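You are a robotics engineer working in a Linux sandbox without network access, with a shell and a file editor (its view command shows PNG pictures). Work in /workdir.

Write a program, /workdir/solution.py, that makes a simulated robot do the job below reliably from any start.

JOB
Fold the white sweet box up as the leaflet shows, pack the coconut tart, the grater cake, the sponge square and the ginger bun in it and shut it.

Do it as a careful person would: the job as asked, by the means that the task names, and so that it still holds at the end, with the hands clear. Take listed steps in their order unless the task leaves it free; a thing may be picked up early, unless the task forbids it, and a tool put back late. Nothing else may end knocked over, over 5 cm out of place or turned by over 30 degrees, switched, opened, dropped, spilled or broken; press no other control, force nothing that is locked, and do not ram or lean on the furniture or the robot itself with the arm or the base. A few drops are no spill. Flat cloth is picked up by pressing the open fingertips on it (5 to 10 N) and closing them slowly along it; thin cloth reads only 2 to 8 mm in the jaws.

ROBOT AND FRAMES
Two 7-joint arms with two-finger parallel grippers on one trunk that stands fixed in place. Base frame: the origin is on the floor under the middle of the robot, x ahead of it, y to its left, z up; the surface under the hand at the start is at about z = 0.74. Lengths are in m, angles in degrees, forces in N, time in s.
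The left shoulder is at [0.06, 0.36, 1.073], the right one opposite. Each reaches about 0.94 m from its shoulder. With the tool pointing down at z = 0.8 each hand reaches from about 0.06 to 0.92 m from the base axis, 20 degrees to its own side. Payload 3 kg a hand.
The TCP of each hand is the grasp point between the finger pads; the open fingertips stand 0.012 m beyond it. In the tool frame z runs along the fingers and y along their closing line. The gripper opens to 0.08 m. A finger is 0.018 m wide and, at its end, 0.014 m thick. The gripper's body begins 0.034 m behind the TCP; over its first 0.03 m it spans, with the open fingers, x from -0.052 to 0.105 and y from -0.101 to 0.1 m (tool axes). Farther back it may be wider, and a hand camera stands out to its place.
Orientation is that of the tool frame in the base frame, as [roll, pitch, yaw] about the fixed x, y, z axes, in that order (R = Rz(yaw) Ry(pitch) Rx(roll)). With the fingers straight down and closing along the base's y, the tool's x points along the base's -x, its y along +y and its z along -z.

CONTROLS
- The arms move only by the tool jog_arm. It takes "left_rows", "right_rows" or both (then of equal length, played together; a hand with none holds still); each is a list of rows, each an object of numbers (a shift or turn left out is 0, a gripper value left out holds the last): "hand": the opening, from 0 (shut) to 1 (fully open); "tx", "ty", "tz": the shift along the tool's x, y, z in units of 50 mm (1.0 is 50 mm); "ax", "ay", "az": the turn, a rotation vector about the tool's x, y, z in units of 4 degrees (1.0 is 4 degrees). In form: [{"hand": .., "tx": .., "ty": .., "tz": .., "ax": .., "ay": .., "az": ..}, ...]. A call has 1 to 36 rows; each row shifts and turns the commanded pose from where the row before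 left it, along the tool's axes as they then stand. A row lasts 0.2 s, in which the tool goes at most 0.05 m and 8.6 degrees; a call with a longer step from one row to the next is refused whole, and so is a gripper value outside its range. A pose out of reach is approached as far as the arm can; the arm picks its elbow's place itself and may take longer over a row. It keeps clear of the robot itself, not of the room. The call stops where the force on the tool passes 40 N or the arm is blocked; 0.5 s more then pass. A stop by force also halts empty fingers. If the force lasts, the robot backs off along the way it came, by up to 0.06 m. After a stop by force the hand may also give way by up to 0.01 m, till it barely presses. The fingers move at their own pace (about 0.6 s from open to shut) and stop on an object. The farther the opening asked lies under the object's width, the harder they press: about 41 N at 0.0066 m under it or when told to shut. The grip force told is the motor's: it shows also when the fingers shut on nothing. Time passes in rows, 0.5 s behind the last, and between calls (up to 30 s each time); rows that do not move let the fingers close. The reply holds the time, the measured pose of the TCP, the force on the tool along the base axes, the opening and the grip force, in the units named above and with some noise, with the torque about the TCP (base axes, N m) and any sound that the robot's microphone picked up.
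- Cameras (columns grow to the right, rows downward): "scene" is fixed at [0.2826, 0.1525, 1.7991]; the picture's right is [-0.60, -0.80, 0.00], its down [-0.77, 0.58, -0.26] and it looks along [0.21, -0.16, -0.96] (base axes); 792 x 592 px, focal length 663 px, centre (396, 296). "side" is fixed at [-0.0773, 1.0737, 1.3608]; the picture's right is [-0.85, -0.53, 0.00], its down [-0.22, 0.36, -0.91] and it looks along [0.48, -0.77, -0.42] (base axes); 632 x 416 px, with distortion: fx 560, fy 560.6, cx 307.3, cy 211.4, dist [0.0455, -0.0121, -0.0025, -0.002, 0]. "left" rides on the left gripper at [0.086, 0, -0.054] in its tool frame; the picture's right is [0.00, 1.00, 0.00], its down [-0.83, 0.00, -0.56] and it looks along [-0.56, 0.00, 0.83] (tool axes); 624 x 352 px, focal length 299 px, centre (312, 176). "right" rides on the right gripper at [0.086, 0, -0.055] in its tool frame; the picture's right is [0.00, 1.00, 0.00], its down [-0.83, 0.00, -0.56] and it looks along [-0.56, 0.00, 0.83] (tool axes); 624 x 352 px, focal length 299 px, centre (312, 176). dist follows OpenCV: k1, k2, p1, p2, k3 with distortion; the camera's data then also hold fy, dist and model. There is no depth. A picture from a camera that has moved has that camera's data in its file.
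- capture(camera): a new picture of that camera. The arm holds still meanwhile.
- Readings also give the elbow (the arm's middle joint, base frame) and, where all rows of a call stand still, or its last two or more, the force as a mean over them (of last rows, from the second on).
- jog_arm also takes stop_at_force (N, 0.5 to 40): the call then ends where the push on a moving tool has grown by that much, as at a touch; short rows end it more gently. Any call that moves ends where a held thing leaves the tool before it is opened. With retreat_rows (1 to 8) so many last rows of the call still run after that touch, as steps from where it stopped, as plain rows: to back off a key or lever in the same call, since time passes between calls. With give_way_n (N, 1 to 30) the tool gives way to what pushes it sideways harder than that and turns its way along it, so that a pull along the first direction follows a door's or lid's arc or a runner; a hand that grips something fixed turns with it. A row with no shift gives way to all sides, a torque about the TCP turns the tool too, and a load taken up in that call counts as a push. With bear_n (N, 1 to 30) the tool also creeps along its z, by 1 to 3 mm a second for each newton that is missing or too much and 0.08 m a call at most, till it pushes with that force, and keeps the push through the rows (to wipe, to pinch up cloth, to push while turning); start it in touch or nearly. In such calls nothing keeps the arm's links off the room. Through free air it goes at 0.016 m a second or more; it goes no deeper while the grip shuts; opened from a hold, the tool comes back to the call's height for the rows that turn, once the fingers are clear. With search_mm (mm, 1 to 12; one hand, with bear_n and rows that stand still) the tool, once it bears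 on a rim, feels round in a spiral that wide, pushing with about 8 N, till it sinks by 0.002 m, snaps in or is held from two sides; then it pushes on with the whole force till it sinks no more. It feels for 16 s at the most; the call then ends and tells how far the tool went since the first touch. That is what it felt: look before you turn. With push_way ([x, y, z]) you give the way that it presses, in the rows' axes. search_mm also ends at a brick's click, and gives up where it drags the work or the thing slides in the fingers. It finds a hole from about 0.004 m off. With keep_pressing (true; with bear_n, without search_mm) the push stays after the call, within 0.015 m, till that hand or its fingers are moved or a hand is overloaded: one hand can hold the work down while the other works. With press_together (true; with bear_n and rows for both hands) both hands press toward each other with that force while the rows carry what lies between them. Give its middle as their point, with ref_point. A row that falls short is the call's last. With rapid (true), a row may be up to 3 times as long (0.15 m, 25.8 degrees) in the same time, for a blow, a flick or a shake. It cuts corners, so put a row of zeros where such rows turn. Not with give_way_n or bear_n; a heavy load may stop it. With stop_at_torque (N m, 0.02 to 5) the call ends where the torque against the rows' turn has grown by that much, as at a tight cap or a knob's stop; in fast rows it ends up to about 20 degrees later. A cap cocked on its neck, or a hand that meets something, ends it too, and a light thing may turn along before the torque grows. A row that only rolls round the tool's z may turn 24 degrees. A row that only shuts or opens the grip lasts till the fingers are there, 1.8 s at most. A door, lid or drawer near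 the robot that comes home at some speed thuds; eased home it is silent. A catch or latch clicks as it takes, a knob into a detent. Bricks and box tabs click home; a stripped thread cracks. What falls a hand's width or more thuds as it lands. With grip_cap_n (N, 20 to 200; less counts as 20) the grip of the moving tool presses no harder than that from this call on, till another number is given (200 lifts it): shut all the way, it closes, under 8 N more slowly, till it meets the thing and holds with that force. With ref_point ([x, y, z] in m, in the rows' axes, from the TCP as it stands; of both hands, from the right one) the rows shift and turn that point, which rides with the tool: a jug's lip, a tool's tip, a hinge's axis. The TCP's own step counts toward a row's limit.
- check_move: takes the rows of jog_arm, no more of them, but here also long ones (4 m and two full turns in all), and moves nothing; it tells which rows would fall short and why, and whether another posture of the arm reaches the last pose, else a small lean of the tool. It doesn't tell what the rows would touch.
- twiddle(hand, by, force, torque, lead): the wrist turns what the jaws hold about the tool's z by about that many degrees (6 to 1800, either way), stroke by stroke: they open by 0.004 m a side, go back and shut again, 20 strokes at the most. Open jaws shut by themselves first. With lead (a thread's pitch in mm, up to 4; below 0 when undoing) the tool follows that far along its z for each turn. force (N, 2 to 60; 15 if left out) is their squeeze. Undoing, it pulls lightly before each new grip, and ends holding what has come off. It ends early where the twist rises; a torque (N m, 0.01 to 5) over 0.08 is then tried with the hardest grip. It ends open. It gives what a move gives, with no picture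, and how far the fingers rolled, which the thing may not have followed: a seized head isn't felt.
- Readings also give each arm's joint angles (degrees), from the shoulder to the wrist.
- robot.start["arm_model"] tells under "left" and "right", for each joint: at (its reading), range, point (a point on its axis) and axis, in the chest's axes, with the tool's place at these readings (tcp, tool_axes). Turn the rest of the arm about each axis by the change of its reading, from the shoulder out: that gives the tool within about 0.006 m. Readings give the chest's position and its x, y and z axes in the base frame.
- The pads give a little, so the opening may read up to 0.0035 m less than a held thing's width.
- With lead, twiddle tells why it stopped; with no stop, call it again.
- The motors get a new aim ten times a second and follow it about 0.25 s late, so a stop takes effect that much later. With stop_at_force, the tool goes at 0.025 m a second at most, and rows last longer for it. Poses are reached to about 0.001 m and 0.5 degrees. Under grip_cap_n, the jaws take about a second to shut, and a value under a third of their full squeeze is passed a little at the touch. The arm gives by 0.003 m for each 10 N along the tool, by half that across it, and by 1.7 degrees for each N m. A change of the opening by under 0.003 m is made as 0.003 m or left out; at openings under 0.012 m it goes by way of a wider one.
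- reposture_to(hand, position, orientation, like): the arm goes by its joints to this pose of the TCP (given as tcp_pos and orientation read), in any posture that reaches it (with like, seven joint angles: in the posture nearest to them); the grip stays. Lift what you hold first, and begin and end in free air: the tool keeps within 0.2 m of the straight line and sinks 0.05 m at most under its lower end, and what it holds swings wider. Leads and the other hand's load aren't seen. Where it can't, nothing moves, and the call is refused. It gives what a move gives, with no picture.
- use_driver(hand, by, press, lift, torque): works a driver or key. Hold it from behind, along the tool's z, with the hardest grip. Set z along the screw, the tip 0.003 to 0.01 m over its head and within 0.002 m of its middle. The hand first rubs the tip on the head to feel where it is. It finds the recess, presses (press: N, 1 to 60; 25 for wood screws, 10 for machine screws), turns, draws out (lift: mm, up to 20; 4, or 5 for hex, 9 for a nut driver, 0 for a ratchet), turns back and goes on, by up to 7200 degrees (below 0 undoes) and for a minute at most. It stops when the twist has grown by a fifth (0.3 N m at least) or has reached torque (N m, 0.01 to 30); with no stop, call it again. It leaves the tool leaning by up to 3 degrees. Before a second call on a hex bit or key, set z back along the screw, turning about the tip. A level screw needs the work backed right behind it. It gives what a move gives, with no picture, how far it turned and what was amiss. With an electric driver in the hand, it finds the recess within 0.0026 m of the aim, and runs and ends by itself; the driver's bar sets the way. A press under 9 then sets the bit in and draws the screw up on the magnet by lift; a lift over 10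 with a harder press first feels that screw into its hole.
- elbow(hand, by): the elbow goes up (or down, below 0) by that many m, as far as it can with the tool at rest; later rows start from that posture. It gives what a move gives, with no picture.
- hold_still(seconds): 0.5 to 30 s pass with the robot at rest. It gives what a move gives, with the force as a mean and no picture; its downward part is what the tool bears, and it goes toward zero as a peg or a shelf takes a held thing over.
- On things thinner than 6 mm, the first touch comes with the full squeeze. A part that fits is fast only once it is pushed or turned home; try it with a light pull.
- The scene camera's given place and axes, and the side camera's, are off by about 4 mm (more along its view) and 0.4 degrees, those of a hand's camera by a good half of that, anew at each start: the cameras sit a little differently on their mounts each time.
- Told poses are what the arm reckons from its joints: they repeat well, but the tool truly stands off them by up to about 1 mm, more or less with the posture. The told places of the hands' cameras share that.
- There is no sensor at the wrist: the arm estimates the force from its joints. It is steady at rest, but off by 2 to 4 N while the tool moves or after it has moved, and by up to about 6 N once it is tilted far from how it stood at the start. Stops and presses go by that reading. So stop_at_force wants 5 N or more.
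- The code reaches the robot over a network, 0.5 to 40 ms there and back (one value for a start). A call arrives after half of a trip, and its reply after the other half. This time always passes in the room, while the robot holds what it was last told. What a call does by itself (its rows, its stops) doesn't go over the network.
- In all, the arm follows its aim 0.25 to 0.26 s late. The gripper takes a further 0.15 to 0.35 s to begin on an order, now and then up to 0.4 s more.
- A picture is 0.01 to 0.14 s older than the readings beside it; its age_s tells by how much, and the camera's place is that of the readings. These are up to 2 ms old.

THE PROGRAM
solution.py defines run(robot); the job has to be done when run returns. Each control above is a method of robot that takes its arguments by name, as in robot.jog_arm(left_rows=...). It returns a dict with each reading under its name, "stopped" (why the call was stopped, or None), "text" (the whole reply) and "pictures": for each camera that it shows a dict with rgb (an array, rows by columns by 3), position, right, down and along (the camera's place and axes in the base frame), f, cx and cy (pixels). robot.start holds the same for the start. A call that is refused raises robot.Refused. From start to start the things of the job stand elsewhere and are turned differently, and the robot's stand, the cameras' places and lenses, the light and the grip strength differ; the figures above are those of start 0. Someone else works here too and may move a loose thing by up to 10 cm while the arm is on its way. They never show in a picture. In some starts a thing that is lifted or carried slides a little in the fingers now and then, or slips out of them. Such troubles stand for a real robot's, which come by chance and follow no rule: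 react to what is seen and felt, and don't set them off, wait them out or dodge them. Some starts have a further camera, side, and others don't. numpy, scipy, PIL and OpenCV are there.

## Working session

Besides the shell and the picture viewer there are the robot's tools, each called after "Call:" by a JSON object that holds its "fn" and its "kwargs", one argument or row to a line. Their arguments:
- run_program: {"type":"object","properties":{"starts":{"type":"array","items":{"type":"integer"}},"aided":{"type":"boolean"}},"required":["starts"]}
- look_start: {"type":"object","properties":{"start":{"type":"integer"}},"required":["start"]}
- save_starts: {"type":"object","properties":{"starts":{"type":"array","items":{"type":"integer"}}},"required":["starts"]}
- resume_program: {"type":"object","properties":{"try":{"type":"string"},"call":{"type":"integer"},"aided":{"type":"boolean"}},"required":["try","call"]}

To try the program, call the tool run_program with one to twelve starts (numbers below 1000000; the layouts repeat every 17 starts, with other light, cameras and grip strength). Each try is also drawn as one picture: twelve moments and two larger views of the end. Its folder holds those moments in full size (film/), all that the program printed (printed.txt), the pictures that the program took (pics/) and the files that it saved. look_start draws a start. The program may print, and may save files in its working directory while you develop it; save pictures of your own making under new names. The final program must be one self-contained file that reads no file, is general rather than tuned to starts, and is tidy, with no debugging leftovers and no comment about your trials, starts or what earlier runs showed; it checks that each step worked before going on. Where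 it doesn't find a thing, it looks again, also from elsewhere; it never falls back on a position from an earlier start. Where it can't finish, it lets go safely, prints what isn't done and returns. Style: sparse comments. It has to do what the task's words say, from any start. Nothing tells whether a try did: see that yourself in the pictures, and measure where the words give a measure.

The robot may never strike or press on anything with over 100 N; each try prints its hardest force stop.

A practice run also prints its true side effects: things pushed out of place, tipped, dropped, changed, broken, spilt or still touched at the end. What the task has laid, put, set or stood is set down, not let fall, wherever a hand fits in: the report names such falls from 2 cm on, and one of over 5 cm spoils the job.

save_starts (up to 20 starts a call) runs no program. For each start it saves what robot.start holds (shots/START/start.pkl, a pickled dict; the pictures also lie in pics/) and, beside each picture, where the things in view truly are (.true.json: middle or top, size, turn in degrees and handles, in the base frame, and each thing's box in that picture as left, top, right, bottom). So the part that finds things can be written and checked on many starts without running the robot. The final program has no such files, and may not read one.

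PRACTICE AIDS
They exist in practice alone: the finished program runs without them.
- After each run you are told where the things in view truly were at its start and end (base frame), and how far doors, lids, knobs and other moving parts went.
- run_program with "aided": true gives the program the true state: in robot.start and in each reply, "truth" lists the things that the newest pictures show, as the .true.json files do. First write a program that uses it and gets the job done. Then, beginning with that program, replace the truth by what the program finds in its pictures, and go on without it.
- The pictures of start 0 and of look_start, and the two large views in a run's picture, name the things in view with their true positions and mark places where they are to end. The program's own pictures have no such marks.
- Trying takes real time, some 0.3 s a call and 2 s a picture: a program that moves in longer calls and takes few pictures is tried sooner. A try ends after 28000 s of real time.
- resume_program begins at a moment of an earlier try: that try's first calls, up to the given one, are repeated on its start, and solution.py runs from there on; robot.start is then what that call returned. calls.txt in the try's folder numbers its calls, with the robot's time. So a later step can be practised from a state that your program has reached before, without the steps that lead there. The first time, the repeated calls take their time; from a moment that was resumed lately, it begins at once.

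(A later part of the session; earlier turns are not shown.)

Call:
{"fn": "run_program", "kwargs": {
  "starts": [0,1,2,3,4,5,6,7,8,9,10,11],
  "aided": true
}}

```text
start 0: the program ran to its end; ended at 39 s after 20 calls; force stops 0; side effects: none; picture: runs/084_start0/film.png
truly, at the start (base frame, m): white sweet box middle [0.533, 0.143, 0.741], turned 5.0 degrees; coconut tart middle [0.629, -0.336, 0.762], turned 9.0 degrees; white sweet box inside top [0.533, 0.145, 0.743], turned 5.0 degrees; grater cake middle [0.616, -0.255, 0.762], turned 13.0 degrees; sponge square middle [0.604, -0.174, 0.762], turned 4.0 degrees; ginger bun middle [0.591, -0.093, 0.762], turned 9.0 degrees; white sweet box back wall middle [0.525, 0.254, 0.741], turned to -0.0 degrees (shut 90.0, open 0.0); white sweet box right side middle [0.639, 0.152, 0.741], turned to 0.0 degrees (shut 90.0, open 0.0); white sweet box left side middle [0.428, 0.135, 0.741], turned to -0.0 degrees (shut 90.0, open 0.0); white sweet box right back ear middle [0.63, 0.262, 0.741], turned to 0.0 degrees (shut 90.0, open 0.0); cooling board middle [0.61, -0.214, 0.746], turned 9.0 degrees; white sweet box left back ear middle [0.419, 0.245, 0.741], turned to 0.0 degrees (shut 90.0, open 0.0); white sweet box front wall middle [0.542, 0.032, 0.741], turned to -0.0 degrees (shut 90.0, open 0.0); white sweet box wall top middle [0.544, 0.005, 0.741], turned to -0.0 degrees (shut 90.0, open 0.0); white sweet box right front ear middle [0.648, 0.04, 0.741], turned to -0.0 degrees (shut 90.0, open 0.0); white sweet box lid middle [0.516, 0.36, 0.741], turned to 0.0 degrees (shut 90.0, open 0.0)
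truly, at the end (base frame, m): white sweet box middle [0.533, 0.143, 0.741], turned 5.0 degrees; coconut tart middle [0.629, -0.336, 0.762], turned 9.0 degrees; white sweet box inside top [0.533, 0.145, 0.743], turned 5.0 degrees; grater cake middle [0.616, -0.255, 0.762], turned 13.0 degrees; sponge square middle [0.604, -0.174, 0.762], turned 4.0 degrees; ginger bun middle [0.591, -0.093, 0.762], turned 9.0 degrees; white sweet box front wall middle [0.542, 0.032, 0.741], turned to -0.0 degrees (shut 90.0, open 0.0); white sweet box wall top middle [0.544, 0.005, 0.741], turned to -0.0 degrees (shut 90.0, open 0.0); white sweet box left side middle [0.428, 0.135, 0.741], turned to -0.0 degrees (shut 90.0, open 0.0); white sweet box left front ear middle [0.437, 0.023, 0.741], turned to -0.0 degrees (shut 90.0, open 0.0); white sweet box inner wall middle [0.547, -0.023, 0.741], turned to 0.0 degrees (shut 90.0, open 0.0); white sweet box right side middle [0.639, 0.152, 0.741], turned to 0.0 degrees (shut 90.0, open 0.0); white sweet box right front ear middle [0.648, 0.04, 0.741], turned to -0.0 degrees (shut 90.0, open 0.0); white sweet box back wall middle [0.525, 0.254, 0.741], turned to -0.0 degrees (shut 90.0, open 0.0); white sweet box left back ear middle [0.419, 0.245, 0.741], turned to 0.0 degrees (shut 90.0, open 0.0); white sweet box right back ear middle [0.63, 0.262, 0.741], turned to 0.0 degrees (shut 90.0, open 0.0)
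truly, parts that move: white sweet box back wall turns from 90 (shut) to 0 (open) degrees: -0 at the start, -0 to -0 on the way, -0 at the end; white sweet box right side turns from 90 (shut) to 0 (open) degrees: 0 at the start, 0 to 0 on the way, 0 at the end; white sweet box left side turns from 90 (shut) to 0 (open) degrees: -0 at the start, -0 to -0 on the way, -0 at the end; white sweet box right back ear turns from 90 (shut) to 0 (open) degrees: 0 at the start, 0 to 0 on the way, 0 at the end; white sweet box left back ear turns from 90 (shut) to 0 (open) degrees: 0 at the start, 0 to 0 on the way, 0 at the end; white sweet box front wall turns from 90 (shut) to 0 (open) degrees: -0 at the start, -0 to -0 on the way, -0 at the end; white sweet box wall top turns from 90 (shut) to 0 (open) degrees: -0 at the start, -0 to -0 on the way, -0 at the end; white sweet box right front ear turns from 90 (shut) to 0 (open) degrees: -0 at the start, -0 to -0 on the way, -0 at the end

start 1: the program ran to its end; ended at 22 s after 9 calls; force stops 0; side effects: none; picture: runs/084_start1/film.png
truly, at the start (base frame, m): white sweet box middle [0.382, 0.224, 0.741], turned -16.0 degrees; coconut tart middle [0.568, -0.017, 0.762], turned -162.0 degrees; white sweet box inside top [0.383, 0.226, 0.743], turned -16.0 degrees; grater cake middle [0.593, -0.095, 0.762], turned -158.0 degrees; sponge square middle [0.619, -0.173, 0.762], turned -167.0 degrees; ginger bun middle [0.644, -0.251, 0.762], turned -162.0 degrees; leaflet middle [0.752, 0.352, 0.873], turned -87.0 degrees; white sweet box right back ear middle [0.514, 0.302, 0.741], turned to 0.0 degrees (shut 90.0, open 0.0); cooling board middle [0.606, -0.134, 0.746], turned -162.0 degrees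; white sweet box right lid wing middle [0.534, 0.41, 0.741], turned to 0.0 degrees (shut 90.0, open 0.0); white sweet box right side middle [0.485, 0.195, 0.741], turned to 0.0 degrees (shut 90.0, open 0.0); white sweet box back wall middle [0.412, 0.331, 0.741], turned to -0.0 degrees (shut 90.0, open 0.0); white sweet box lid middle [0.441, 0.433, 0.741], turned to 0.0 degrees (shut 90.0, open 0.0); white sweet box lid flap middle [0.468, 0.531, 0.741], turned to 0.0 degrees (shut 90.0, open 0.0); white sweet box right front ear middle [0.454, 0.087, 0.741], turned to -0.0 degrees (shut 90.0, open 0.0); white sweet box left lid wing middle [0.349, 0.462, 0.741], turned to 0.0 degrees (shut 90.0, open 0.0)
truly, at the end (base frame, m): white sweet box middle [0.382, 0.224, 0.741], turned -16.0 degrees; coconut tart middle [0.568, -0.017, 0.762], turned -162.0 degrees; white sweet box inside top [0.383, 0.226, 0.743], turned -16.0 degrees; grater cake middle [0.593, -0.095, 0.762], turned -158.0 degrees; sponge square middle [0.619, -0.173, 0.762], turned -167.0 degrees; ginger bun middle [0.644, -0.251, 0.762], turned -162.0 degrees; white sweet box lid middle [0.441, 0.433, 0.741], turned to 0.0 degrees (shut 90.0, open 0.0); white sweet box back wall middle [0.412, 0.331, 0.741], turned to -0.0 degrees (shut 90.0, open 0.0); white sweet box left lid wing middle [0.349, 0.462, 0.741], turned to 0.0 degrees (shut 90.0, open 0.0); white sweet box left back ear middle [0.31, 0.359, 0.741], turned to 0.0 degrees (shut 90.0, open 0.0); white sweet box right lid wing middle [0.534, 0.41, 0.741], turned to 0.0 degrees (shut 90.0, open 0.0); white sweet box lid flap middle [0.468, 0.531, 0.741], turned to 0.0 degrees (shut 90.0, open 0.0); white sweet box right back ear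 middle [0.514, 0.302, 0.741], turned to 0.0 degrees (shut 90.0, open 0.0); white sweet box left side middle [0.28, 0.253, 0.741], turned to 0.0 degrees (shut 90.0, open 0.0); white sweet box right side middle [0.485, 0.195, 0.741], turned to 0.0 degrees (shut 90.0, open 0.0); leaflet middle [0.752, 0.352, 0.873], turned -87.0 degrees
truly, parts that move: white sweet box right back ear turns from 90 (shut) to 0 (open) degrees: 0 at the start, 0 to 0 on the way, 0 at the end; white sweet box right lid wing turns from 90 (shut) to 0 (open) degrees: 0 at the start, 0 to 0 on the way, 0 at the end; white sweet box right side turns from 90 (shut) to 0 (open) degrees: 0 at the start, 0 to 0 on the way, 0 at the end; white sweet box back wall turns from 90 (shut) to 0 (open) degrees: -0 at the start, -0 to -0 on the way, -0 at the end; white sweet box lid turns from 90 (shut) to 0 (open) degrees: 0 at the start, 0 to 0 on the way, 0 at the end; white sweet box lid flap turns from 90 (shut) to 0 (open) degrees: 0 at the start, 0 to 0 on the way, 0 at the end; white sweet box right front ear turns from 90 (shut) to 0 (open) degrees: -0 at the start, -0 to -0 on the way, -0 at the end; white sweet box left lid wing turns from 90 (shut) to 0 (open) degrees: 0 at the start, 0 to 0 on the way, 0 at the end

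start 2: the program ran to its end; ended at 47 s after 21 calls; force stops 0; side effects: none; picture: runs/084_start2/film.png
truly, at the start (base frame, m): white sweet box middle [0.517, 0.191, 0.741], turned 50.0 degrees; coconut tart middle [0.457, -0.146, 0.762], turned -87.0 degrees; white sweet box inside top [0.516, 0.192, 0.743], turned 50.0 degrees; grater cake middle [0.539, -0.142, 0.762], turned -83.0 degrees; sponge square middle [0.621, -0.139, 0.762], turned -92.0 degrees; ginger bun middle [0.703, -0.135, 0.762], turned -87.0 degrees; cooling board middle [0.58, -0.14, 0.746], turned -87.0 degrees; white sweet box right side middle [0.585, 0.272, 0.741], turned to -0.0 degrees (shut 90.0, open 0.0); white sweet box right front ear middle [0.672, 0.2, 0.741], turned to -0.0 degrees (shut 90.0, open 0.0); white sweet box right back ear middle [0.5, 0.343, 0.741], turned to 0.0 degrees (shut 90.0, open 0.0); white sweet box left front ear middle [0.536, 0.037, 0.741], turned to -0.0 degrees (shut 90.0, open 0.0); white sweet box front wall middle [0.603, 0.119, 0.741], turned to -0.0 degrees (shut 90.0, open 0.0); white sweet box back wall middle [0.432, 0.262, 0.741], turned to -0.0 degrees (shut 90.0, open 0.0); white sweet box wall top middle [0.624, 0.102, 0.741], turned to -0.0 degrees (shut 90.0, open 0.0); leaflet middle [0.865, 0.16, 0.873], turned -100.0 degrees; white sweet box inner wall middle [0.646, 0.084, 0.741], turned to 0.0 degrees (shut 90.0, open 0.0)
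truly, at the end (base frame, m): white sweet box middle [0.517, 0.191, 0.741], turned 50.0 degrees; coconut tart middle [0.457, -0.146, 0.762], turned -87.0 degrees; white sweet box inside top [0.516, 0.192, 0.743], turned 50.0 degrees; grater cake middle [0.539, -0.142, 0.762], turned -83.0 degrees; sponge square middle [0.621, -0.139, 0.762], turned -92.0 degrees; ginger bun middle [0.703, -0.135, 0.762], turned -87.0 degrees; white sweet box front wall middle [0.603, 0.119, 0.741], turned to -0.0 degrees (shut 90.0, open 0.0); white sweet box wall top middle [0.624, 0.102, 0.741], turned to -0.0 degrees (shut 90.0, open 0.0); white sweet box left front ear middle [0.536, 0.037, 0.741], turned to -0.0 degrees (shut 90.0, open 0.0); white sweet box left side middle [0.449, 0.109, 0.741], turned to 0.0 degrees (shut 90.0, open 0.0); white sweet box inner wall middle [0.646, 0.084, 0.741], turned to 0.0 degrees (shut 90.0, open 0.0); white sweet box right front ear middle [0.672, 0.2, 0.741], turned to -0.0 degrees (shut 90.0, open 0.0); white sweet box right side middle [0.585, 0.272, 0.741], turned to -0.0 degrees (shut 90.0, open 0.0); white sweet box back wall middle [0.432, 0.262, 0.741], turned to -0.0 degrees (shut 90.0, open 0.0); white sweet box left back ear middle [0.364, 0.18, 0.741], turned to 0.0 degrees (shut 90.0, open 0.0); white sweet box right back ear middle [0.5, 0.343, 0.741], turned to 0.0 degrees (shut 90.0, open 0.0)
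truly, parts that move: white sweet box right side turns from 90 (shut) to 0 (open) degrees: -0 at the start, -0 to -0 on the way, -0 at the end; white sweet box right front ear turns from 90 (shut) to 0 (open) degrees: -0 at the start, -0 to -0 on the way, -0 at the end; white sweet box right back ear turns from 90 (shut) to 0 (open) degrees: 0 at the start, 0 to 0 on the way, 0 at the end; white sweet box left front ear turns from 90 (shut) to 0 (open) degrees: -0 at the start, -0 to -0 on the way, -0 at the end; white sweet box front wall turns from 90 (shut) to 0 (open) degrees: -0 at the start, -0 to -0 on the way, -0 at the end; white sweet box back wall turns from 90 (shut) to 0 (open) degrees: -0 at the start, -0 to -0 on the way, -0 at the end; white sweet box wall top turns from 90 (shut) to 0 (open) degrees: -0 at the start, -0 to -0 on the way, -0 at the end; white sweet box inner wall turns from 90 (shut) to 0 (open) degrees: 0 at the start, 0 to 0 on the way, 0 at the end

start 3: the program ran to its end; ended at 40 s after 20 calls; force stops 0; side effects: none; picture: runs/084_start3/film.png
truly, at the start (base frame, m): white sweet box middle [0.5, 0.208, 0.741], turned -7.0 degrees; coconut tart middle [0.635, -0.133, 0.762], turned 162.0 degrees; white sweet box inside top [0.501, 0.21, 0.743], turned -7.0 degrees; grater cake middle [0.609, -0.211, 0.762], turned 166.0 degrees; sponge square middle [0.583, -0.288, 0.762], turned 157.0 degrees; ginger bun middle [0.557, -0.366, 0.762], turned 162.0 degrees; cooling board middle [0.596, -0.249, 0.746], turned 162.0 degrees; white sweet box right side middle [0.606, 0.195, 0.741], turned to 0.0 degrees (shut 90.0, open 0.0); white sweet box right back ear middle [0.62, 0.304, 0.741],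 turned to 0.0 degrees (shut 90.0, open 0.0); white sweet box right front ear middle [0.592, 0.083, 0.741], turned to -0.0 degrees (shut 90.0, open 0.0); leaflet middle [0.872, 0.054, 0.873], turned -83.0 degrees; white sweet box back wall middle [0.514, 0.318, 0.741], turned to -0.0 degrees (shut 90.0, open 0.0); white sweet box front wall middle [0.486, 0.098, 0.741], turned to -0.0 degrees (shut 90.0, open 0.0); white sweet box wall top middle [0.483, 0.07, 0.741], turned to -0.0 degrees (shut 90.0, open 0.0); white sweet box right lid wing middle [0.623, 0.415, 0.741], turned to 0.0 degrees (shut 90.0, open 0.0); white sweet box inner wall middle [0.48, 0.043, 0.741], turned to 0.0 degrees (shut 90.0, open 0.0)
truly, at the end (base frame, m): white sweet box middle [0.5, 0.208, 0.741], turned -7.0 degrees; coconut tart middle [0.635, -0.133, 0.762], turned 162.0 degrees; white sweet box inside top [0.501, 0.21, 0.743], turned -7.0 degrees; grater cake middle [0.609, -0.211, 0.762], turned 166.0 degrees; sponge square middle [0.583, -0.288, 0.762], turned 157.0 degrees; ginger bun middle [0.557, -0.366, 0.762], turned 162.0 degrees; white sweet box front wall middle [0.486, 0.098, 0.741], turned to -0.0 degrees (shut 90.0, open 0.0); white sweet box wall top middle [0.483, 0.07, 0.741], turned to -0.0 degrees (shut 90.0, open 0.0); white sweet box left front ear middle [0.381, 0.11, 0.741], turned to -0.0 degrees (shut 90.0, open 0.0); white sweet box inner wall middle [0.48, 0.043, 0.741], turned to 0.0 degrees (shut 90.0, open 0.0); white sweet box left side middle [0.395, 0.221, 0.741], turned to 0.0 degrees (shut 90.0, open 0.0); white sweet box right front ear middle [0.592, 0.083, 0.741], turned to -0.0 degrees (shut 90.0, open 0.0); white sweet box right side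 middle [0.606, 0.195, 0.741], turned to 0.0 degrees (shut 90.0, open 0.0); white sweet box back wall middle [0.514, 0.318, 0.741], turned to -0.0 degrees (shut 90.0, open 0.0); white sweet box left back ear middle [0.409, 0.331, 0.741], turned to 0.0 degrees (shut 90.0, open 0.0); white sweet box right back ear middle [0.62, 0.304, 0.741], turned to 0.0 degrees (shut 90.0, open 0.0)
truly, parts that move: white sweet box right side turns from 90 (shut) to 0 (open) degrees: 0 at the start, 0 to 0 on the way, 0 at the end; white sweet box right back ear turns from 90 (shut) to 0 (open) degrees: 0 at the start, 0 to 0 on the way, 0 at the end; white sweet box right front ear turns from 90 (shut) to 0 (open) degrees: -0 at the start, -0 to -0 on the way, -0 at the end; white sweet box back wall turns from 90 (shut) to 0 (open) degrees: -0 at the start, -0 to -0 on the way, -0 at the end; white sweet box front wall turns from 90 (shut) to 0 (open) degrees: -0 at the start, -0 to -0 on the way, -0 at the end; white sweet box wall top turns from 90 (shut) to 0 (open) degrees: -0 at the start, -0 to -0 on the way, -0 at the end; white sweet box right lid wing turns from 90 (shut) to 0 (open) degrees: 0 at the start, 0 to 0 on the way, 0 at the end; white sweet box inner wall turns from 90 (shut) to 0 (open) degrees: 0 at the start, 0 to 0 on the way, 0 at the end

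start 4: the program ran to its end; ended at 25 s after 13 calls; force stops 0; side effects: none; picture: runs/084_start4/film.png
truly, at the start (base frame, m): white sweet box middle [0.65, 0.253, 0.741], turned 14.0 degrees; coconut tart middle [0.616, -0.118, 0.762], turned 177.0 degrees; white sweet box inside top [0.65, 0.254, 0.743], turned 14.0 degrees; grater cake middle [0.612, -0.2, 0.762], turned -179.0 degrees; sponge square middle [0.607, -0.282, 0.762], turned 172.0 degrees; ginger bun middle [0.602, -0.364, 0.762], turned 177.0 degrees; cooling board middle [0.609, -0.241, 0.746], turned 177.0 degrees; white sweet box left front ear middle [0.574, 0.118, 0.741], turned to -0.0 degrees (shut 90.0, open 0.0); white sweet box left side middle [0.547, 0.227, 0.741], turned to 0.0 degrees (shut 90.0, open 0.0); white sweet box front wall middle [0.677, 0.144, 0.741], turned to -0.0 degrees (shut 90.0, open 0.0); white sweet box wall top middle [0.683, 0.117, 0.741], turned to -0.0 degrees (shut 90.0, open 0.0); white sweet box inner wall middle [0.69, 0.091, 0.741], turned to 0.0 degrees (shut 90.0, open 0.0); white sweet box left back ear middle [0.521, 0.335, 0.741], turned to 0.0 degrees (shut 90.0, open 0.0); white sweet box right front ear middle [0.78, 0.168, 0.741], turned to -0.0 degrees (shut 90.0, open 0.0); white sweet box back wall middle [0.624, 0.361, 0.741], turned to -0.0 degrees (shut 90.0, open 0.0); white sweet box right side middle [0.754, 0.278, 0.741], turned to 0.0 degrees (shut 90.0, open 0.0)
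truly, at the end (base frame, m): white sweet box middle [0.65, 0.253, 0.741], turned 14.0 degrees; coconut tart middle [0.616, -0.118, 0.762], turned 177.0 degrees; white sweet box inside top [0.65, 0.254, 0.743], turned 14.0 degrees; grater cake middle [0.612, -0.2, 0.762], turned -179.0 degrees; sponge square middle [0.607, -0.282, 0.762], turned 172.0 degrees; ginger bun middle [0.602, -0.364, 0.762], turned 177.0 degrees; white sweet box front wall middle [0.677, 0.144, 0.741], turned to -0.0 degrees (shut 90.0, open 0.0); white sweet box wall top middle [0.683, 0.117, 0.741], turned to -0.0 degrees (shut 90.0, open 0.0); white sweet box left front ear middle [0.574, 0.118, 0.741], turned to -0.0 degrees (shut 90.0, open 0.0); white sweet box left side middle [0.547, 0.227, 0.741], turned to 0.0 degrees (shut 90.0, open 0.0); white sweet box inner wall middle [0.69, 0.091, 0.741], turned to 0.0 degrees (shut 90.0, open 0.0); white sweet box right front ear middle [0.78, 0.168, 0.741], turned to -0.0 degrees (shut 90.0, open 0.0); white sweet box right side middle [0.754, 0.278, 0.741], turned to 0.0 degrees (shut 90.0, open 0.0); white sweet box back wall middle [0.624, 0.361, 0.741], turned to -0.0 degrees (shut 90.0, open 0.0); white sweet box left back ear middle [0.521, 0.335, 0.741], turned to 0.0 degrees (shut 90.0, open 0.0); white sweet box right back ear middle [0.727, 0.385, 0.741], turned to 0.0 degrees (shut 90.0, open 0.0)
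truly, parts that move: white sweet box left front ear turns from 90 (shut) to 0 (open) degrees: -0 at the start, -0 to -0 on the way, -0 at the end; white sweet box left side turns from 90 (shut) to 0 (open) degrees: 0 at the start, 0 to 0 on the way, 0 at the end; white sweet box front wall turns from 90 (shut) to 0 (open) degrees: -0 at the start, -0 to -0 on the way, -0 at the end; white sweet box wall top turns from 90 (shut) to 0 (open) degrees: -0 at the start, -0 to -0 on the way, -0 at the end; white sweet box inner wall turns from 90 (shut) to 0 (open) degrees: 0 at the start, 0 to 0 on the way, 0 at the end; white sweet box left back ear turns from 90 (shut) to 0 (open) degrees: 0 at the start, 0 to 0 on the way, 0 at the end; white sweet box right front ear turns from 90 (shut) to 0 (open) degrees: -0 at the start, -0 to -0 on the way, -0 at the end; white sweet box back wall turns from 90 (shut) to 0 (open) degrees: -0 at the start, -0 to -0 on the way, -0 at the end

start 5: the program ran to its end; ended at 26 s after 13 calls; force stops 0; side effects: none; picture: runs/084_start5/film.png
truly, at the start (base frame, m): white sweet box middle [0.615, 0.233, 0.741], turned -31.0 degrees; coconut tart middle [0.789, -0.263, 0.762], turned 23.0 degrees; white sweet box inside top [0.616, 0.235, 0.743], turned -31.0 degrees; grater cake middle [0.757, -0.187, 0.762], turned 27.0 degrees; sponge square middle [0.725, -0.112, 0.762], turned 18.0 degrees; ginger bun middle [0.693, -0.036, 0.762], turned 23.0 degrees; white sweet box back wall middle [0.672, 0.329, 0.741], turned to -0.0 degrees (shut 90.0, open 0.0); white sweet box right side middle [0.706, 0.179, 0.741], turned to 0.0 degrees (shut 90.0, open 0.0); white sweet box right back ear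 middle [0.763, 0.274, 0.741], turned to 0.0 degrees (shut 90.0, open 0.0); white sweet box left side middle [0.524, 0.288, 0.741], turned to 0.0 degrees (shut 90.0, open 0.0); white sweet box left back ear middle [0.581, 0.383, 0.741], turned to 0.0 degrees (shut 90.0, open 0.0); white sweet box front wall middle [0.558, 0.138, 0.741], turned to -0.0 degrees (shut 90.0, open 0.0); white sweet box lid middle [0.727, 0.42, 0.741], turned to 0.0 degrees (shut 90.0, open 0.0); white sweet box wall top middle [0.544, 0.114, 0.741], turned to -0.0 degrees (shut 90.0, open 0.0); white sweet box right front ear middle [0.648, 0.082, 0.741], turned to -0.0 degrees (shut 90.0, open 0.0); white sweet box left front ear middle [0.466, 0.191, 0.741], turned to -0.0 degrees (shut 90.0, open 0.0)
truly, at the end (base frame, m): white sweet box middle [0.615, 0.233, 0.741], turned -31.0 degrees; coconut tart middle [0.789, -0.263, 0.762], turned 23.0 degrees; white sweet box inside top [0.616, 0.235, 0.743], turned -31.0 degrees; grater cake middle [0.757, -0.187, 0.762], turned 27.0 degrees; sponge square middle [0.725, -0.112, 0.762], turned 18.0 degrees; ginger bun middle [0.693, -0.036, 0.762], turned 23.0 degrees; white sweet box front wall middle [0.558, 0.138, 0.741], turned to -0.0 degrees (shut 90.0, open 0.0); white sweet box wall top middle [0.544, 0.114, 0.741], turned to -0.0 degrees (shut 90.0, open 0.0); white sweet box left front ear middle [0.466, 0.191, 0.741], turned to -0.0 degrees (shut 90.0, open 0.0); white sweet box left side middle [0.524, 0.288, 0.741], turned to 0.0 degrees (shut 90.0, open 0.0); white sweet box inner wall middle [0.53, 0.09, 0.741], turned to 0.0 degrees (shut 90.0, open 0.0); white sweet box right front ear middle [0.648, 0.082, 0.741],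 turned to -0.0 degrees (shut 90.0, open 0.0); white sweet box right side middle [0.706, 0.179, 0.741], turned to 0.0 degrees (shut 90.0, open 0.0); white sweet box back wall middle [0.672, 0.329, 0.741], turned to -0.0 degrees (shut 90.0, open 0.0); white sweet box left back ear middle [0.581, 0.383, 0.741], turned to 0.0 degrees (shut 90.0, open 0.0); white sweet box right back ear middle [0.763, 0.274, 0.741], turned to 0.0 degrees (shut 90.0, open 0.0)
truly, parts that move: white sweet box back wall turns from 90 (shut) to 0 (open) degrees: -0 at the start, -0 to -0 on the way, -0 at the end; white sweet box right side turns from 90 (shut) to 0 (open) degrees: 0 at the start, 0 to 0 on the way, 0 at the end; white sweet box right back ear turns from 90 (shut) to 0 (open) degrees: 0 at the start, 0 to 0 on the way, 0 at the end; white sweet box left side turns from 90 (shut) to 0 (open) degrees: 0 at the start, 0 to 0 on the way, 0 at the end; white sweet box left back ear turns from 90 (shut) to 0 (open) degrees: 0 at the start, 0 to 0 on the way, 0 at the end; white sweet box front wall turns from 90 (shut) to 0 (open) degrees: -0 at the start, -0 to -0 on the way, -0 at the end; white sweet box lid turns from 90 (shut) to 0 (open) degrees: 0 at the start, 0 to 0 on the way, 0 at the end; white sweet box wall top turns from 90 (shut) to 0 (open) degrees: -0 at the start, -0 to -0 on the way, -0 at the end

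start 6: the program ran to its end; ended at 26 s after 13 calls; force stops 0; side effects: none; picture: runs/084_start6/film.png
truly, at the start (base frame, m): white sweet box middle [0.603, 0.341, 0.741], turned 6.0 degrees; coconut tart middle [0.766, 0.051, 0.762], turned 108.0 degrees; white sweet box inside top [0.603, 0.343, 0.743], turned 6.0 degrees; grater cake middle [0.688, 0.025, 0.762], turned 112.0 degrees; sponge square middle [0.61, 0.0, 0.762], turned 103.0 degrees; ginger bun middle [0.532, -0.026, 0.762], turned 108.0 degrees; white sweet box left side middle [0.498, 0.33, 0.741], turned to 0.0 degrees (shut 90.0, open 0.0); white sweet box left back ear middle [0.487, 0.441, 0.741], turned to 0.0 degrees (shut 90.0, open 0.0); white sweet box left front ear middle [0.509, 0.218, 0.741], turned to -0.0 degrees (shut 90.0, open 0.0); cooling board middle [0.649, 0.013, 0.746], turned 108.0 degrees; white sweet box back wall middle [0.592, 0.452, 0.741], turned to -0.0 degrees (shut 90.0, open 0.0); white sweet box front wall middle [0.615, 0.231, 0.741], turned to -0.0 degrees (shut 90.0, open 0.0); white sweet box wall top middle [0.618, 0.203, 0.741], turned to -0.0 degrees (shut 90.0, open 0.0); white sweet box inner wall middle [0.62, 0.175, 0.741], turned to 0.0 degrees (shut 90.0, open 0.0); white sweet box left lid wing middle [0.485, 0.551, 0.741], turned to 0.0 degrees (shut 90.0, open 0.0); white sweet box right side middle [0.709, 0.352, 0.741], turned to 0.0 degrees (shut 90.0, open 0.0)
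truly, at the end (base frame, m): white sweet box middle [0.603, 0.341, 0.741], turned 6.0 degrees; coconut tart middle [0.766, 0.051, 0.762], turned 108.0 degrees; white sweet box inside top [0.603, 0.343, 0.743], turned 6.0 degrees; grater cake middle [0.688, 0.025, 0.762], turned 112.0 degrees; sponge square middle [0.61, 0.0, 0.762], turned 103.0 degrees; ginger bun middle [0.532, -0.026, 0.762], turned 108.0 degrees; white sweet box front wall middle [0.615, 0.231, 0.741], turned to -0.0 degrees (shut 90.0, open 0.0); white sweet box wall top middle [0.618, 0.203, 0.741], turned to -0.0 degrees (shut 90.0, open 0.0); white sweet box left side middle [0.498, 0.33, 0.741], turned to 0.0 degrees (shut 90.0, open 0.0); white sweet box left front ear middle [0.509, 0.218, 0.741], turned to -0.0 degrees (shut 90.0, open 0.0); white sweet box inner wall middle [0.62, 0.175, 0.741], turned to 0.0 degrees (shut 90.0, open 0.0); white sweet box right side middle [0.709, 0.352, 0.741], turned to 0.0 degrees (shut 90.0, open 0.0); white sweet box right front ear middle [0.72, 0.24, 0.741], turned to -0.0 degrees (shut 90.0, open 0.0); white sweet box back wall middle [0.592, 0.452, 0.741], turned to -0.0 degrees (shut 90.0, open 0.0); white sweet box left back ear middle [0.487, 0.441, 0.741], turned to 0.0 degrees (shut 90.0, open 0.0); white sweet box right back ear middle [0.697, 0.462, 0.741], turned to 0.0 degrees (shut 90.0, open 0.0)
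truly, parts that move: white sweet box left side turns from 90 (shut) to 0 (open) degrees: 0 at the start, 0 to 0 on the way, 0 at the end; white sweet box left back ear turns from 90 (shut) to 0 (open) degrees: 0 at the start, 0 to 0 on the way, 0 at the end; white sweet box left front ear turns from 90 (shut) to 0 (open) degrees: -0 at the start, -0 to -0 on the way, -0 at the end; white sweet box back wall turns from 90 (shut) to 0 (open) degrees: -0 at the start, -0 to -0 on the way, -0 at the end; white sweet box front wall turns from 90 (shut) to 0 (open) degrees: -0 at the start, -0 to -0 on the way, -0 at the end; white sweet box wall top turns from 90 (shut) to 0 (open) degrees: -0 at the start, -0 to -0 on the way, -0 at the end; white sweet box inner wall turns from 90 (shut) to 0 (open) degrees: 0 at the start, 0 to 0 on the way, 0 at the end; white sweet box left lid wing turns from 90 (shut) to 0 (open) degrees: 0 at the start, 0 to 0 on the way, 0 at the end

start 7: the program ran to its end; ended at 38 s after 20 calls; force stops 0; side effects: none; picture: runs/084_start7/film.png
truly, at the start (base frame, m): white sweet box middle [0.593, 0.156, 0.741], turned 24.0 degrees; coconut tart middle [0.559, -0.189, 0.762], turned -154.0 degrees; white sweet box inside top [0.592, 0.157, 0.743], turned 24.0 degrees; grater cake middle [0.594, -0.263, 0.762], turned -150.0 degrees; sponge square middle [0.63, -0.337, 0.762], turned -159.0 degrees; ginger bun middle [0.665, -0.411, 0.762], turned -154.0 degrees; cooling board middle [0.612, -0.3, 0.746], turned -154.0 degrees; white sweet box front wall middle [0.637, 0.054, 0.741], turned to -0.0 degrees (shut 90.0, open 0.0); white sweet box wall top middle [0.648, 0.028, 0.741], turned to -0.0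 degrees (shut 90.0, open 0.0); white sweet box right side middle [0.69, 0.198, 0.741], turned to 0.0 degrees (shut 90.0, open 0.0); leaflet middle [0.87, 0.169, 0.873], turned -83.0 degrees; white sweet box right front ear middle [0.735, 0.095, 0.741], turned to -0.0 degrees (shut 90.0, open 0.0); white sweet box inner wall middle [0.659, 0.003, 0.741], turned to 0.0 degrees (shut 90.0, open 0.0); white sweet box left side middle [0.496, 0.113, 0.741], turned to 0.0 degrees (shut 90.0, open 0.0); white sweet box left front ear middle [0.541, 0.01, 0.741], turned to -0.0 degrees (shut 90.0, open 0.0); white sweet box back wall middle [0.548, 0.258, 0.741], turned to -0.0 degrees (shut 90.0, open 0.0)
truly, at the end (base frame, m): white sweet box middle [0.593, 0.156, 0.741], turned 24.0 degrees; coconut tart middle [0.559, -0.189, 0.762], turned -154.0 degrees; white sweet box inside top [0.592, 0.157, 0.743], turned 24.0 degrees; grater cake middle [0.594, -0.263, 0.762], turned -150.0 degrees; sponge square middle [0.63, -0.337, 0.762], turned -159.0 degrees; ginger bun middle [0.665, -0.411, 0.762], turned -154.0 degrees; white sweet box front wall middle [0.637, 0.054, 0.741], turned to -0.0 degrees (shut 90.0, open 0.0); white sweet box wall top middle [0.648, 0.028, 0.741], turned to -0.0 degrees (shut 90.0, open 0.0); white sweet box left front ear middle [0.541, 0.01, 0.741], turned to -0.0 degrees (shut 90.0, open 0.0); white sweet box left side middle [0.496, 0.113, 0.741], turned to 0.0 degrees (shut 90.0, open 0.0); white sweet box inner wall middle [0.659, 0.003, 0.741], turned to 0.0 degrees (shut 90.0, open 0.0); white sweet box right front ear middle [0.735, 0.095, 0.741], turned to -0.0 degrees (shut 90.0, open 0.0); white sweet box right side middle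 [0.69, 0.198, 0.741], turned to 0.0 degrees (shut 90.0, open 0.0); white sweet box back wall middle [0.548, 0.258, 0.741], turned to -0.0 degrees (shut 90.0, open 0.0); white sweet box left back ear middle [0.451, 0.215, 0.741], turned to 0.0 degrees (shut 90.0, open 0.0); white sweet box right back ear middle [0.646, 0.299, 0.741], turned to 0.0 degrees (shut 90.0, open 0.0)
truly, parts that move: white sweet box front wall turns from 90 (shut) to 0 (open) degrees: -0 at the start, -0 to -0 on the way, -0 at the end; white sweet box wall top turns from 90 (shut) to 0 (open) degrees: -0 at the start, -0 to -0 on the way, -0 at the end; white sweet box right side turns from 90 (shut) to 0 (open) degrees: 0 at the start, 0 to 0 on the way, 0 at the end; white sweet box right front ear turns from 90 (shut) to 0 (open) degrees: -0 at the start, -0 to -0 on the way, -0 at the end; white sweet box inner wall turns from 90 (shut) to 0 (open) degrees: 0 at the start, 0 to 0 on the way, 0 at the end; white sweet box left side turns from 90 (shut) to 0 (open) degrees: 0 at the start, 0 to 0 on the way, 0 at the end; white sweet box left front ear turns from 90 (shut) to 0 (open) degrees: -0 at the start, -0 to -0 on the way, -0 at the end; white sweet box back wall turns from 90 (shut) to 0 (open) degrees: -0 at the start, -0 to -0 on the way, -0 at the end

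start 8: the program ran to its end; ended at 38 s after 20 calls; force stops 0; side effects: none; picture: runs/084_start8/film.png
truly, at the start (base frame, m): white sweet box middle [0.594, 0.172, 0.741], turned 26.0 degrees; coconut tart middle [0.608, -0.134, 0.762], turned -78.0 degrees; white sweet box inside top [0.594, 0.174, 0.743], turned 26.0 degrees; grater cake middle [0.688, -0.117, 0.762], turned -74.0 degrees; sponge square middle [0.768, -0.1, 0.762], turned -83.0 degrees; ginger bun middle [0.848, -0.082, 0.762], turned -78.0 degrees; white sweet box right back ear middle [0.641, 0.318, 0.741], turned to 0.0 degrees (shut 90.0, open 0.0); white sweet box back wall middle [0.545, 0.272, 0.741], turned to -0.0 degrees (shut 90.0, open 0.0); white sweet box right lid wing middle [0.583, 0.412, 0.741], turned to 0.0 degrees (shut 90.0, open 0.0); white sweet box lid middle [0.498, 0.367, 0.741], turned to 0.0 degrees (shut 90.0, open 0.0); white sweet box right side middle [0.69, 0.219, 0.741], turned to -0.0 degrees (shut 90.0, open 0.0); white sweet box left back ear middle [0.45, 0.225, 0.741], turned to 0.0 degrees (shut 90.0, open 0.0); cooling board middle [0.728, -0.108, 0.746], turned -78.0 degrees; white sweet box left lid wing middle [0.411, 0.328, 0.741], turned to 0.0 degrees (shut 90.0, open 0.0); white sweet box left side middle [0.499, 0.125, 0.741], turned to 0.0 degrees (shut 90.0, open 0.0); white sweet box lid flap middle [0.454, 0.458, 0.741], turned to 0.0 degrees (shut 90.0, open 0.0)
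truly, at the end (base frame, m): white sweet box middle [0.594, 0.172, 0.741], turned 26.0 degrees; coconut tart middle [0.608, -0.134, 0.762], turned -78.0 degrees; white sweet box inside top [0.594, 0.174, 0.743], turned 26.0 degrees; grater cake middle [0.688, -0.117, 0.762], turned -74.0 degrees; sponge square middle [0.768, -0.1, 0.762], turned -83.0 degrees; ginger bun middle [0.848, -0.082, 0.762], turned -78.0 degrees; white sweet box front wall middle [0.643, 0.072, 0.741], turned to -0.0 degrees (shut 90.0, open 0.0); white sweet box wall top middle [0.656, 0.047, 0.741], turned to -0.0 degrees (shut 90.0, open 0.0); white sweet box left front ear middle [0.549, 0.024, 0.741], turned to -0.0 degrees (shut 90.0, open 0.0); white sweet box inner wall middle [0.668, 0.023, 0.741], turned to 0.0 degrees (shut 90.0, open 0.0); white sweet box left side middle [0.499, 0.125, 0.741], turned to 0.0 degrees (shut 90.0, open 0.0); white sweet box right front ear middle [0.739, 0.118, 0.741], turned to -0.0 degrees (shut 90.0, open 0.0); white sweet box right side middle [0.69, 0.219, 0.741], turned to -0.0 degrees (shut 90.0, open 0.0); white sweet box back wall middle [0.545, 0.272, 0.741], turned to -0.0 degrees (shut 90.0, open 0.0); white sweet box left back ear middle [0.45, 0.225, 0.741], turned to 0.0 degrees (shut 90.0, open 0.0); white sweet box right back ear middle [0.641, 0.318, 0.741], turned to 0.0 degrees (shut 90.0, open 0.0)
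truly, parts that move: white sweet box right back ear turns from 90 (shut) to 0 (open) degrees: 0 at the start, 0 to 0 on the way, 0 at the end; white sweet box back wall turns from 90 (shut) to 0 (open) degrees: -0 at the start, -0 to -0 on the way, -0 at the end; white sweet box right lid wing turns from 90 (shut) to 0 (open) degrees: 0 at the start, 0 to 0 on the way, 0 at the end; white sweet box lid turns from 90 (shut) to 0 (open) degrees: 0 at the start, 0 to 0 on the way, 0 at the end; white sweet box right side turns from 90 (shut) to 0 (open) degrees: -0 at the start, -0 to -0 on the way, -0 at the end; white sweet box left back ear turns from 90 (shut) to 0 (open) degrees: 0 at the start, 0 to 0 on the way, 0 at the end; white sweet box left lid wing turns from 90 (shut) to 0 (open) degrees: 0 at the start, 0 to 0 on the way, 0 at the end; white sweet box left side turns from 90 (shut) to 0 (open) degrees: 0 at the start, 0 to 0 on the way, 0 at the end

start 9: the program ran to its end; ended at 34 s after 20 calls; force stops 0; side effects: none; picture: runs/084_start9/film.png
truly, at the start (base frame, m): white sweet box middle [0.636, 0.156, 0.741], turned 10.0 degrees; coconut tart middle [0.817, -0.267, 0.762], turned 109.0 degrees; white sweet box inside top [0.636, 0.158, 0.743], turned 10.0 degrees; grater cake middle [0.74, -0.294, 0.762], turned 113.0 degrees; sponge square middle [0.662, -0.321, 0.762], turned 104.0 degrees; ginger bun middle [0.585, -0.348, 0.762], turned 109.0 degrees; white sweet box back wall middle [0.617, 0.266, 0.741], turned to -0.0 degrees (shut 90.0, open 0.0); white sweet box right back ear middle [0.721, 0.284, 0.741], turned to 0.0 degrees (shut 90.0, open 0.0); white sweet box right side middle [0.741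, 0.175, 0.741], turned to 0.0 degrees (shut 90.0, open 0.0); white sweet box left back ear middle [0.512, 0.247, 0.741], turned to 0.0 degrees (shut 90.0, open 0.0); white sweet box left side middle [0.532, 0.138, 0.741], turned to 0.0 degrees (shut 90.0, open 0.0); white sweet box lid middle [0.598, 0.37, 0.741], turned to 0.0 degrees (shut 90.0, open 0.0); white sweet box right lid wing middle [0.692, 0.39, 0.741], turned to 0.0 degrees (shut 90.0, open 0.0); white sweet box front wall middle [0.656, 0.047, 0.741], turned to -0.0 degrees (shut 90.0, open 0.0); white sweet box right front ear middle [0.76, 0.064, 0.741], turned to -0.0 degrees (shut 90.0, open 0.0); white sweet box left lid wing middle [0.503, 0.357, 0.741], turned to 0.0 degrees (shut 90.0, open 0.0)
truly, at the end (base frame, m): white sweet box middle [0.636, 0.156, 0.741], turned 10.0 degrees; coconut tart middle [0.817, -0.267, 0.762], turned 109.0 degrees; white sweet box inside top [0.636, 0.158, 0.743], turned 10.0 degrees; grater cake middle [0.74, -0.294, 0.762], turned 113.0 degrees; sponge square middle [0.662, -0.321, 0.762], turned 104.0 degrees; ginger bun middle [0.585, -0.348, 0.762], turned 109.0 degrees; white sweet box front wall middle [0.656, 0.047, 0.741], turned to -0.0 degrees (shut 90.0, open 0.0); white sweet box wall top middle [0.66, 0.019, 0.741], turned to -0.0 degrees (shut 90.0, open 0.0); white sweet box left front ear middle [0.551, 0.027, 0.741], turned to -0.0 degrees (shut 90.0, open 0.0); white sweet box left side middle [0.532, 0.138, 0.741], turned to 0.0 degrees (shut 90.0, open 0.0); white sweet box inner wall middle [0.665, -0.008, 0.741], turned to 0.0 degrees (shut 90.0, open 0.0); white sweet box right front ear middle [0.76, 0.064, 0.741], turned to -0.0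 degrees (shut 90.0, open 0.0); white sweet box right side middle [0.741, 0.175, 0.741], turned to 0.0 degrees (shut 90.0, open 0.0); white sweet box back wall middle [0.617, 0.266, 0.741], turned to -0.0 degrees (shut 90.0, open 0.0); white sweet box left back ear middle [0.512, 0.247, 0.741], turned to 0.0 degrees (shut 90.0, open 0.0); white sweet box right back ear middle [0.721, 0.284, 0.741], turned to 0.0 degrees (shut 90.0, open 0.0)
truly, parts that move: white sweet box back wall turns from 90 (shut) to 0 (open) degrees: -0 at the start, -0 to -0 on the way, -0 at the end; white sweet box right back ear turns from 90 (shut) to 0 (open) degrees: 0 at the start, 0 to 0 on the way, 0 at the end; white sweet box right side turns from 90 (shut) to 0 (open) degrees: 0 at the start, 0 to 0 on the way, 0 at the end; white sweet box left back ear turns from 90 (shut) to 0 (open) degrees: 0 at the start, 0 to 0 on the way, 0 at the end; white sweet box left side turns from 90 (shut) to 0 (open) degrees: 0 at the start, 0 to 0 on the way, 0 at the end; white sweet box lid turns from 90 (shut) to 0 (open) degrees: 0 at the start, 0 to 0 on the way, 0 at the end; white sweet box right lid wing turns from 90 (shut) to 0 (open) degrees: 0 at the start, 0 to 0 on the way, 0 at the end; white sweet box front wall turns from 90 (shut) to 0 (open) degrees: -0 at the start, -0 to -0 on the way, -0 at the end

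start 10: the program ran to its end; ended at 25 s after 13 calls; force stops 0; side effects: none; picture: runs/084_start10/film.png
truly, at the start (base frame, m): white sweet box middle [0.635, 0.219, 0.741], turned 5.0 degrees; coconut tart middle [0.633, -0.254, 0.762], turned -23.0 degrees; white sweet box inside top [0.635, 0.22, 0.743], turned 5.0 degrees; grater cake middle [0.665, -0.178, 0.762], turned -19.0 degrees; sponge square middle [0.698, -0.103, 0.762], turned -28.0 degrees; ginger bun middle [0.73, -0.027, 0.762], turned -23.0 degrees; white sweet box left side middle [0.529, 0.209, 0.741], turned to 0.0 degrees (shut 90.0, open 0.0); white sweet box left back ear middle [0.52, 0.32, 0.741], turned to 0.0 degrees (shut 90.0, open 0.0); white sweet box back wall middle [0.625, 0.329, 0.741], turned to -0.0 degrees (shut 90.0, open 0.0); white sweet box left front ear middle [0.539, 0.097, 0.741], turned to -0.0 degrees (shut 90.0, open 0.0); white sweet box front wall middle [0.645, 0.108, 0.741], turned to -0.0 degrees (shut 90.0, open 0.0); white sweet box right side middle [0.741, 0.228, 0.741], turned to 0.0 degrees (shut 90.0, open 0.0); white sweet box left lid wing middle [0.52, 0.43, 0.741], turned to 0.0 degrees (shut 90.0, open 0.0); white sweet box wall top middle [0.647, 0.08, 0.741], turned to -0.0 degrees (shut 90.0, open 0.0); white sweet box right back ear middle [0.731, 0.338, 0.741], turned to 0.0 degrees (shut 90.0, open 0.0); white sweet box lid middle [0.616, 0.435, 0.741], turned to 0.0 degrees (shut 90.0, open 0.0)
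truly, at the end (base frame, m): white sweet box middle [0.635, 0.219, 0.741], turned 5.0 degrees; coconut tart middle [0.633, -0.254, 0.762], turned -23.0 degrees; white sweet box inside top [0.635, 0.22, 0.743], turned 5.0 degrees; grater cake middle [0.665, -0.178, 0.762], turned -19.0 degrees; sponge square middle [0.698, -0.103, 0.762], turned -28.0 degrees; ginger bun middle [0.73, -0.027, 0.762], turned -23.0 degrees; white sweet box front wall middle [0.645, 0.108, 0.741], turned to -0.0 degrees (shut 90.0, open 0.0); white sweet box wall top middle [0.647, 0.08, 0.741], turned to -0.0 degrees (shut 90.0, open 0.0); white sweet box left side middle [0.529, 0.209, 0.741], turned to 0.0 degrees (shut 90.0, open 0.0); white sweet box left front ear middle [0.539, 0.097, 0.741], turned to -0.0 degrees (shut 90.0, open 0.0); white sweet box inner wall middle [0.649, 0.053, 0.741], turned to 0.0 degrees (shut 90.0, open 0.0); white sweet box right side middle [0.741, 0.228, 0.741], turned to 0.0 degrees (shut 90.0, open 0.0); white sweet box right front ear middle [0.75, 0.116, 0.741], turned to -0.0 degrees (shut 90.0, open 0.0); white sweet box back wall middle [0.625, 0.329, 0.741], turned to -0.0 degrees (shut 90.0, open 0.0); white sweet box left back ear middle [0.52, 0.32, 0.741], turned to 0.0 degrees (shut 90.0, open 0.0); white sweet box right back ear middle [0.731, 0.338, 0.741], turned to 0.0 degrees (shut 90.0, open 0.0)
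truly, parts that move: white sweet box left side turns from 90 (shut) to 0 (open) degrees: 0 at the start, 0 to 0 on the way, 0 at the end; white sweet box left back ear turns from 90 (shut) to 0 (open) degrees: 0 at the start, 0 to 0 on the way, 0 at the end; white sweet box back wall turns from 90 (shut) to 0 (open) degrees: -0 at the start, -0 to -0 on the way, -0 at the end; white sweet box left front ear turns from 90 (shut) to 0 (open) degrees: -0 at the start, -0 to -0 on the way, -0 at the end; white sweet box front wall turns from 90 (shut) to 0 (open) degrees: -0 at the start, -0 to -0 on the way, -0 at the end; white sweet box right side turns from 90 (shut) to 0 (open) degrees: 0 at the start, 0 to 0 on the way, 0 at the end; white sweet box left lid wing turns from 90 (shut) to 0 (open) degrees: 0 at the start, 0 to 0 on the way, 0 at the end; white sweet box wall top turns from 90 (shut) to 0 (open) degrees: -0 at the start, -0 to -0 on the way, -0 at the end

start 11: the program ran to its end; ended at 39 s after 21 calls; force stops 0; side effects: none; picture: runs/084_start11/film.png
truly, at the start (base frame, m): white sweet box middle [0.574, 0.115, 0.741], turned 11.0 degrees; coconut tart middle [0.527, -0.385, 0.762], turned -12.0 degrees; white sweet box inside top [0.573, 0.116, 0.743], turned 11.0 degrees; grater cake middle [0.544, -0.305, 0.762], turned -8.0 degrees; sponge square middle [0.562, -0.225, 0.762], turned -17.0 degrees; ginger bun middle [0.579, -0.145, 0.762], turned -12.0 degrees; cooling board middle [0.553, -0.265, 0.746], turned -12.0 degrees; white sweet box left side middle [0.469, 0.094, 0.741], turned to 0.0 degrees (shut 90.0, open 0.0); white sweet box left front ear middle [0.491, -0.016, 0.741], turned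 to -0.0 degrees (shut 90.0, open 0.0); white sweet box left back ear middle [0.448, 0.203, 0.741], turned to 0.0 degrees (shut 90.0, open 0.0); white sweet box front wall middle [0.595, 0.005, 0.741], turned to -0.0 degrees (shut 90.0, open 0.0); white sweet box wall top middle [0.6, -0.022, 0.741], turned to -0.0 degrees (shut 90.0, open 0.0); white sweet box inner wall middle [0.606, -0.049, 0.741], turned to 0.0 degrees (shut 90.0, open 0.0); white sweet box back wall middle [0.552, 0.224, 0.741], turned to -0.0 degrees (shut 90.0, open 0.0); white sweet box left lid wing middle [0.437, 0.313, 0.741], turned to 0.0 degrees (shut 90.0, open 0.0); white sweet box right side middle [0.678, 0.135, 0.741], turned to 0.0 degrees (shut 90.0, open 0.0)
truly, at the end (base frame, m): white sweet box middle [0.574, 0.115, 0.741], turned 11.0 degrees; coconut tart middle [0.527, -0.385, 0.762], turned -12.0 degrees; white sweet box inside top [0.573, 0.116, 0.743], turned 11.0 degrees; grater cake middle [0.544, -0.305, 0.762], turned -8.0 degrees; sponge square middle [0.562, -0.225, 0.762], turned -17.0 degrees; ginger bun middle [0.579, -0.145, 0.762], turned -12.0 degrees; white sweet box front wall middle [0.595, 0.005, 0.741], turned to -0.0 degrees (shut 90.0, open 0.0); white sweet box wall top middle [0.6, -0.022, 0.741], turned to -0.0 degrees (shut 90.0, open 0.0); white sweet box left side middle [0.469, 0.094, 0.741], turned to 0.0 degrees (shut 90.0, open 0.0); white sweet box left front ear middle [0.491, -0.016, 0.741], turned to -0.0 degrees (shut 90.0, open 0.0); white sweet box inner wall middle [0.606, -0.049, 0.741], turned to 0.0 degrees (shut 90.0, open 0.0); white sweet box right side middle [0.678, 0.135, 0.741], turned to 0.0 degrees (shut 90.0, open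 0.0); white sweet box right front ear middle [0.699, 0.025, 0.741], turned to -0.0 degrees (shut 90.0, open 0.0); white sweet box back wall middle [0.552, 0.224, 0.741], turned to -0.0 degrees (shut 90.0, open 0.0); white sweet box left back ear middle [0.448, 0.203, 0.741], turned to 0.0 degrees (shut 90.0, open 0.0); white sweet box right back ear middle [0.656, 0.244, 0.741], turned to 0.0 degrees (shut 90.0, open 0.0)
truly, parts that move: white sweet box left side turns from 90 (shut) to 0 (open) degrees: 0 at the start, 0 to 0 on the way, 0 at the end; white sweet box left front ear turns from 90 (shut) to 0 (open) degrees: -0 at the start, -0 to -0 on the way, -0 at the end; white sweet box left back ear turns from 90 (shut) to 0 (open) degrees: 0 at the start, 0 to 0 on the way, 0 at the end; white sweet box front wall turns from 90 (shut) to 0 (open) degrees: -0 at the start, -0 to -0 on the way, -0 at the end; white sweet box wall top turns from 90 (shut) to 0 (open) degrees: -0 at the start, -0 to -0 on the way, -0 at the end; white sweet box inner wall turns from 90 (shut) to 0 (open) degrees: 0 at the start, 0 to 0 on the way, 0 at the end; white sweet box back wall turns from 90 (shut) to 0 (open) degrees: -0 at the start, -0 to -0 on the way, -0 at the end; white sweet box left lid wing turns from 90 (shut) to 0 (open) degrees: 0 at the start, 0 to 0 on the way, 0 at the end
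```

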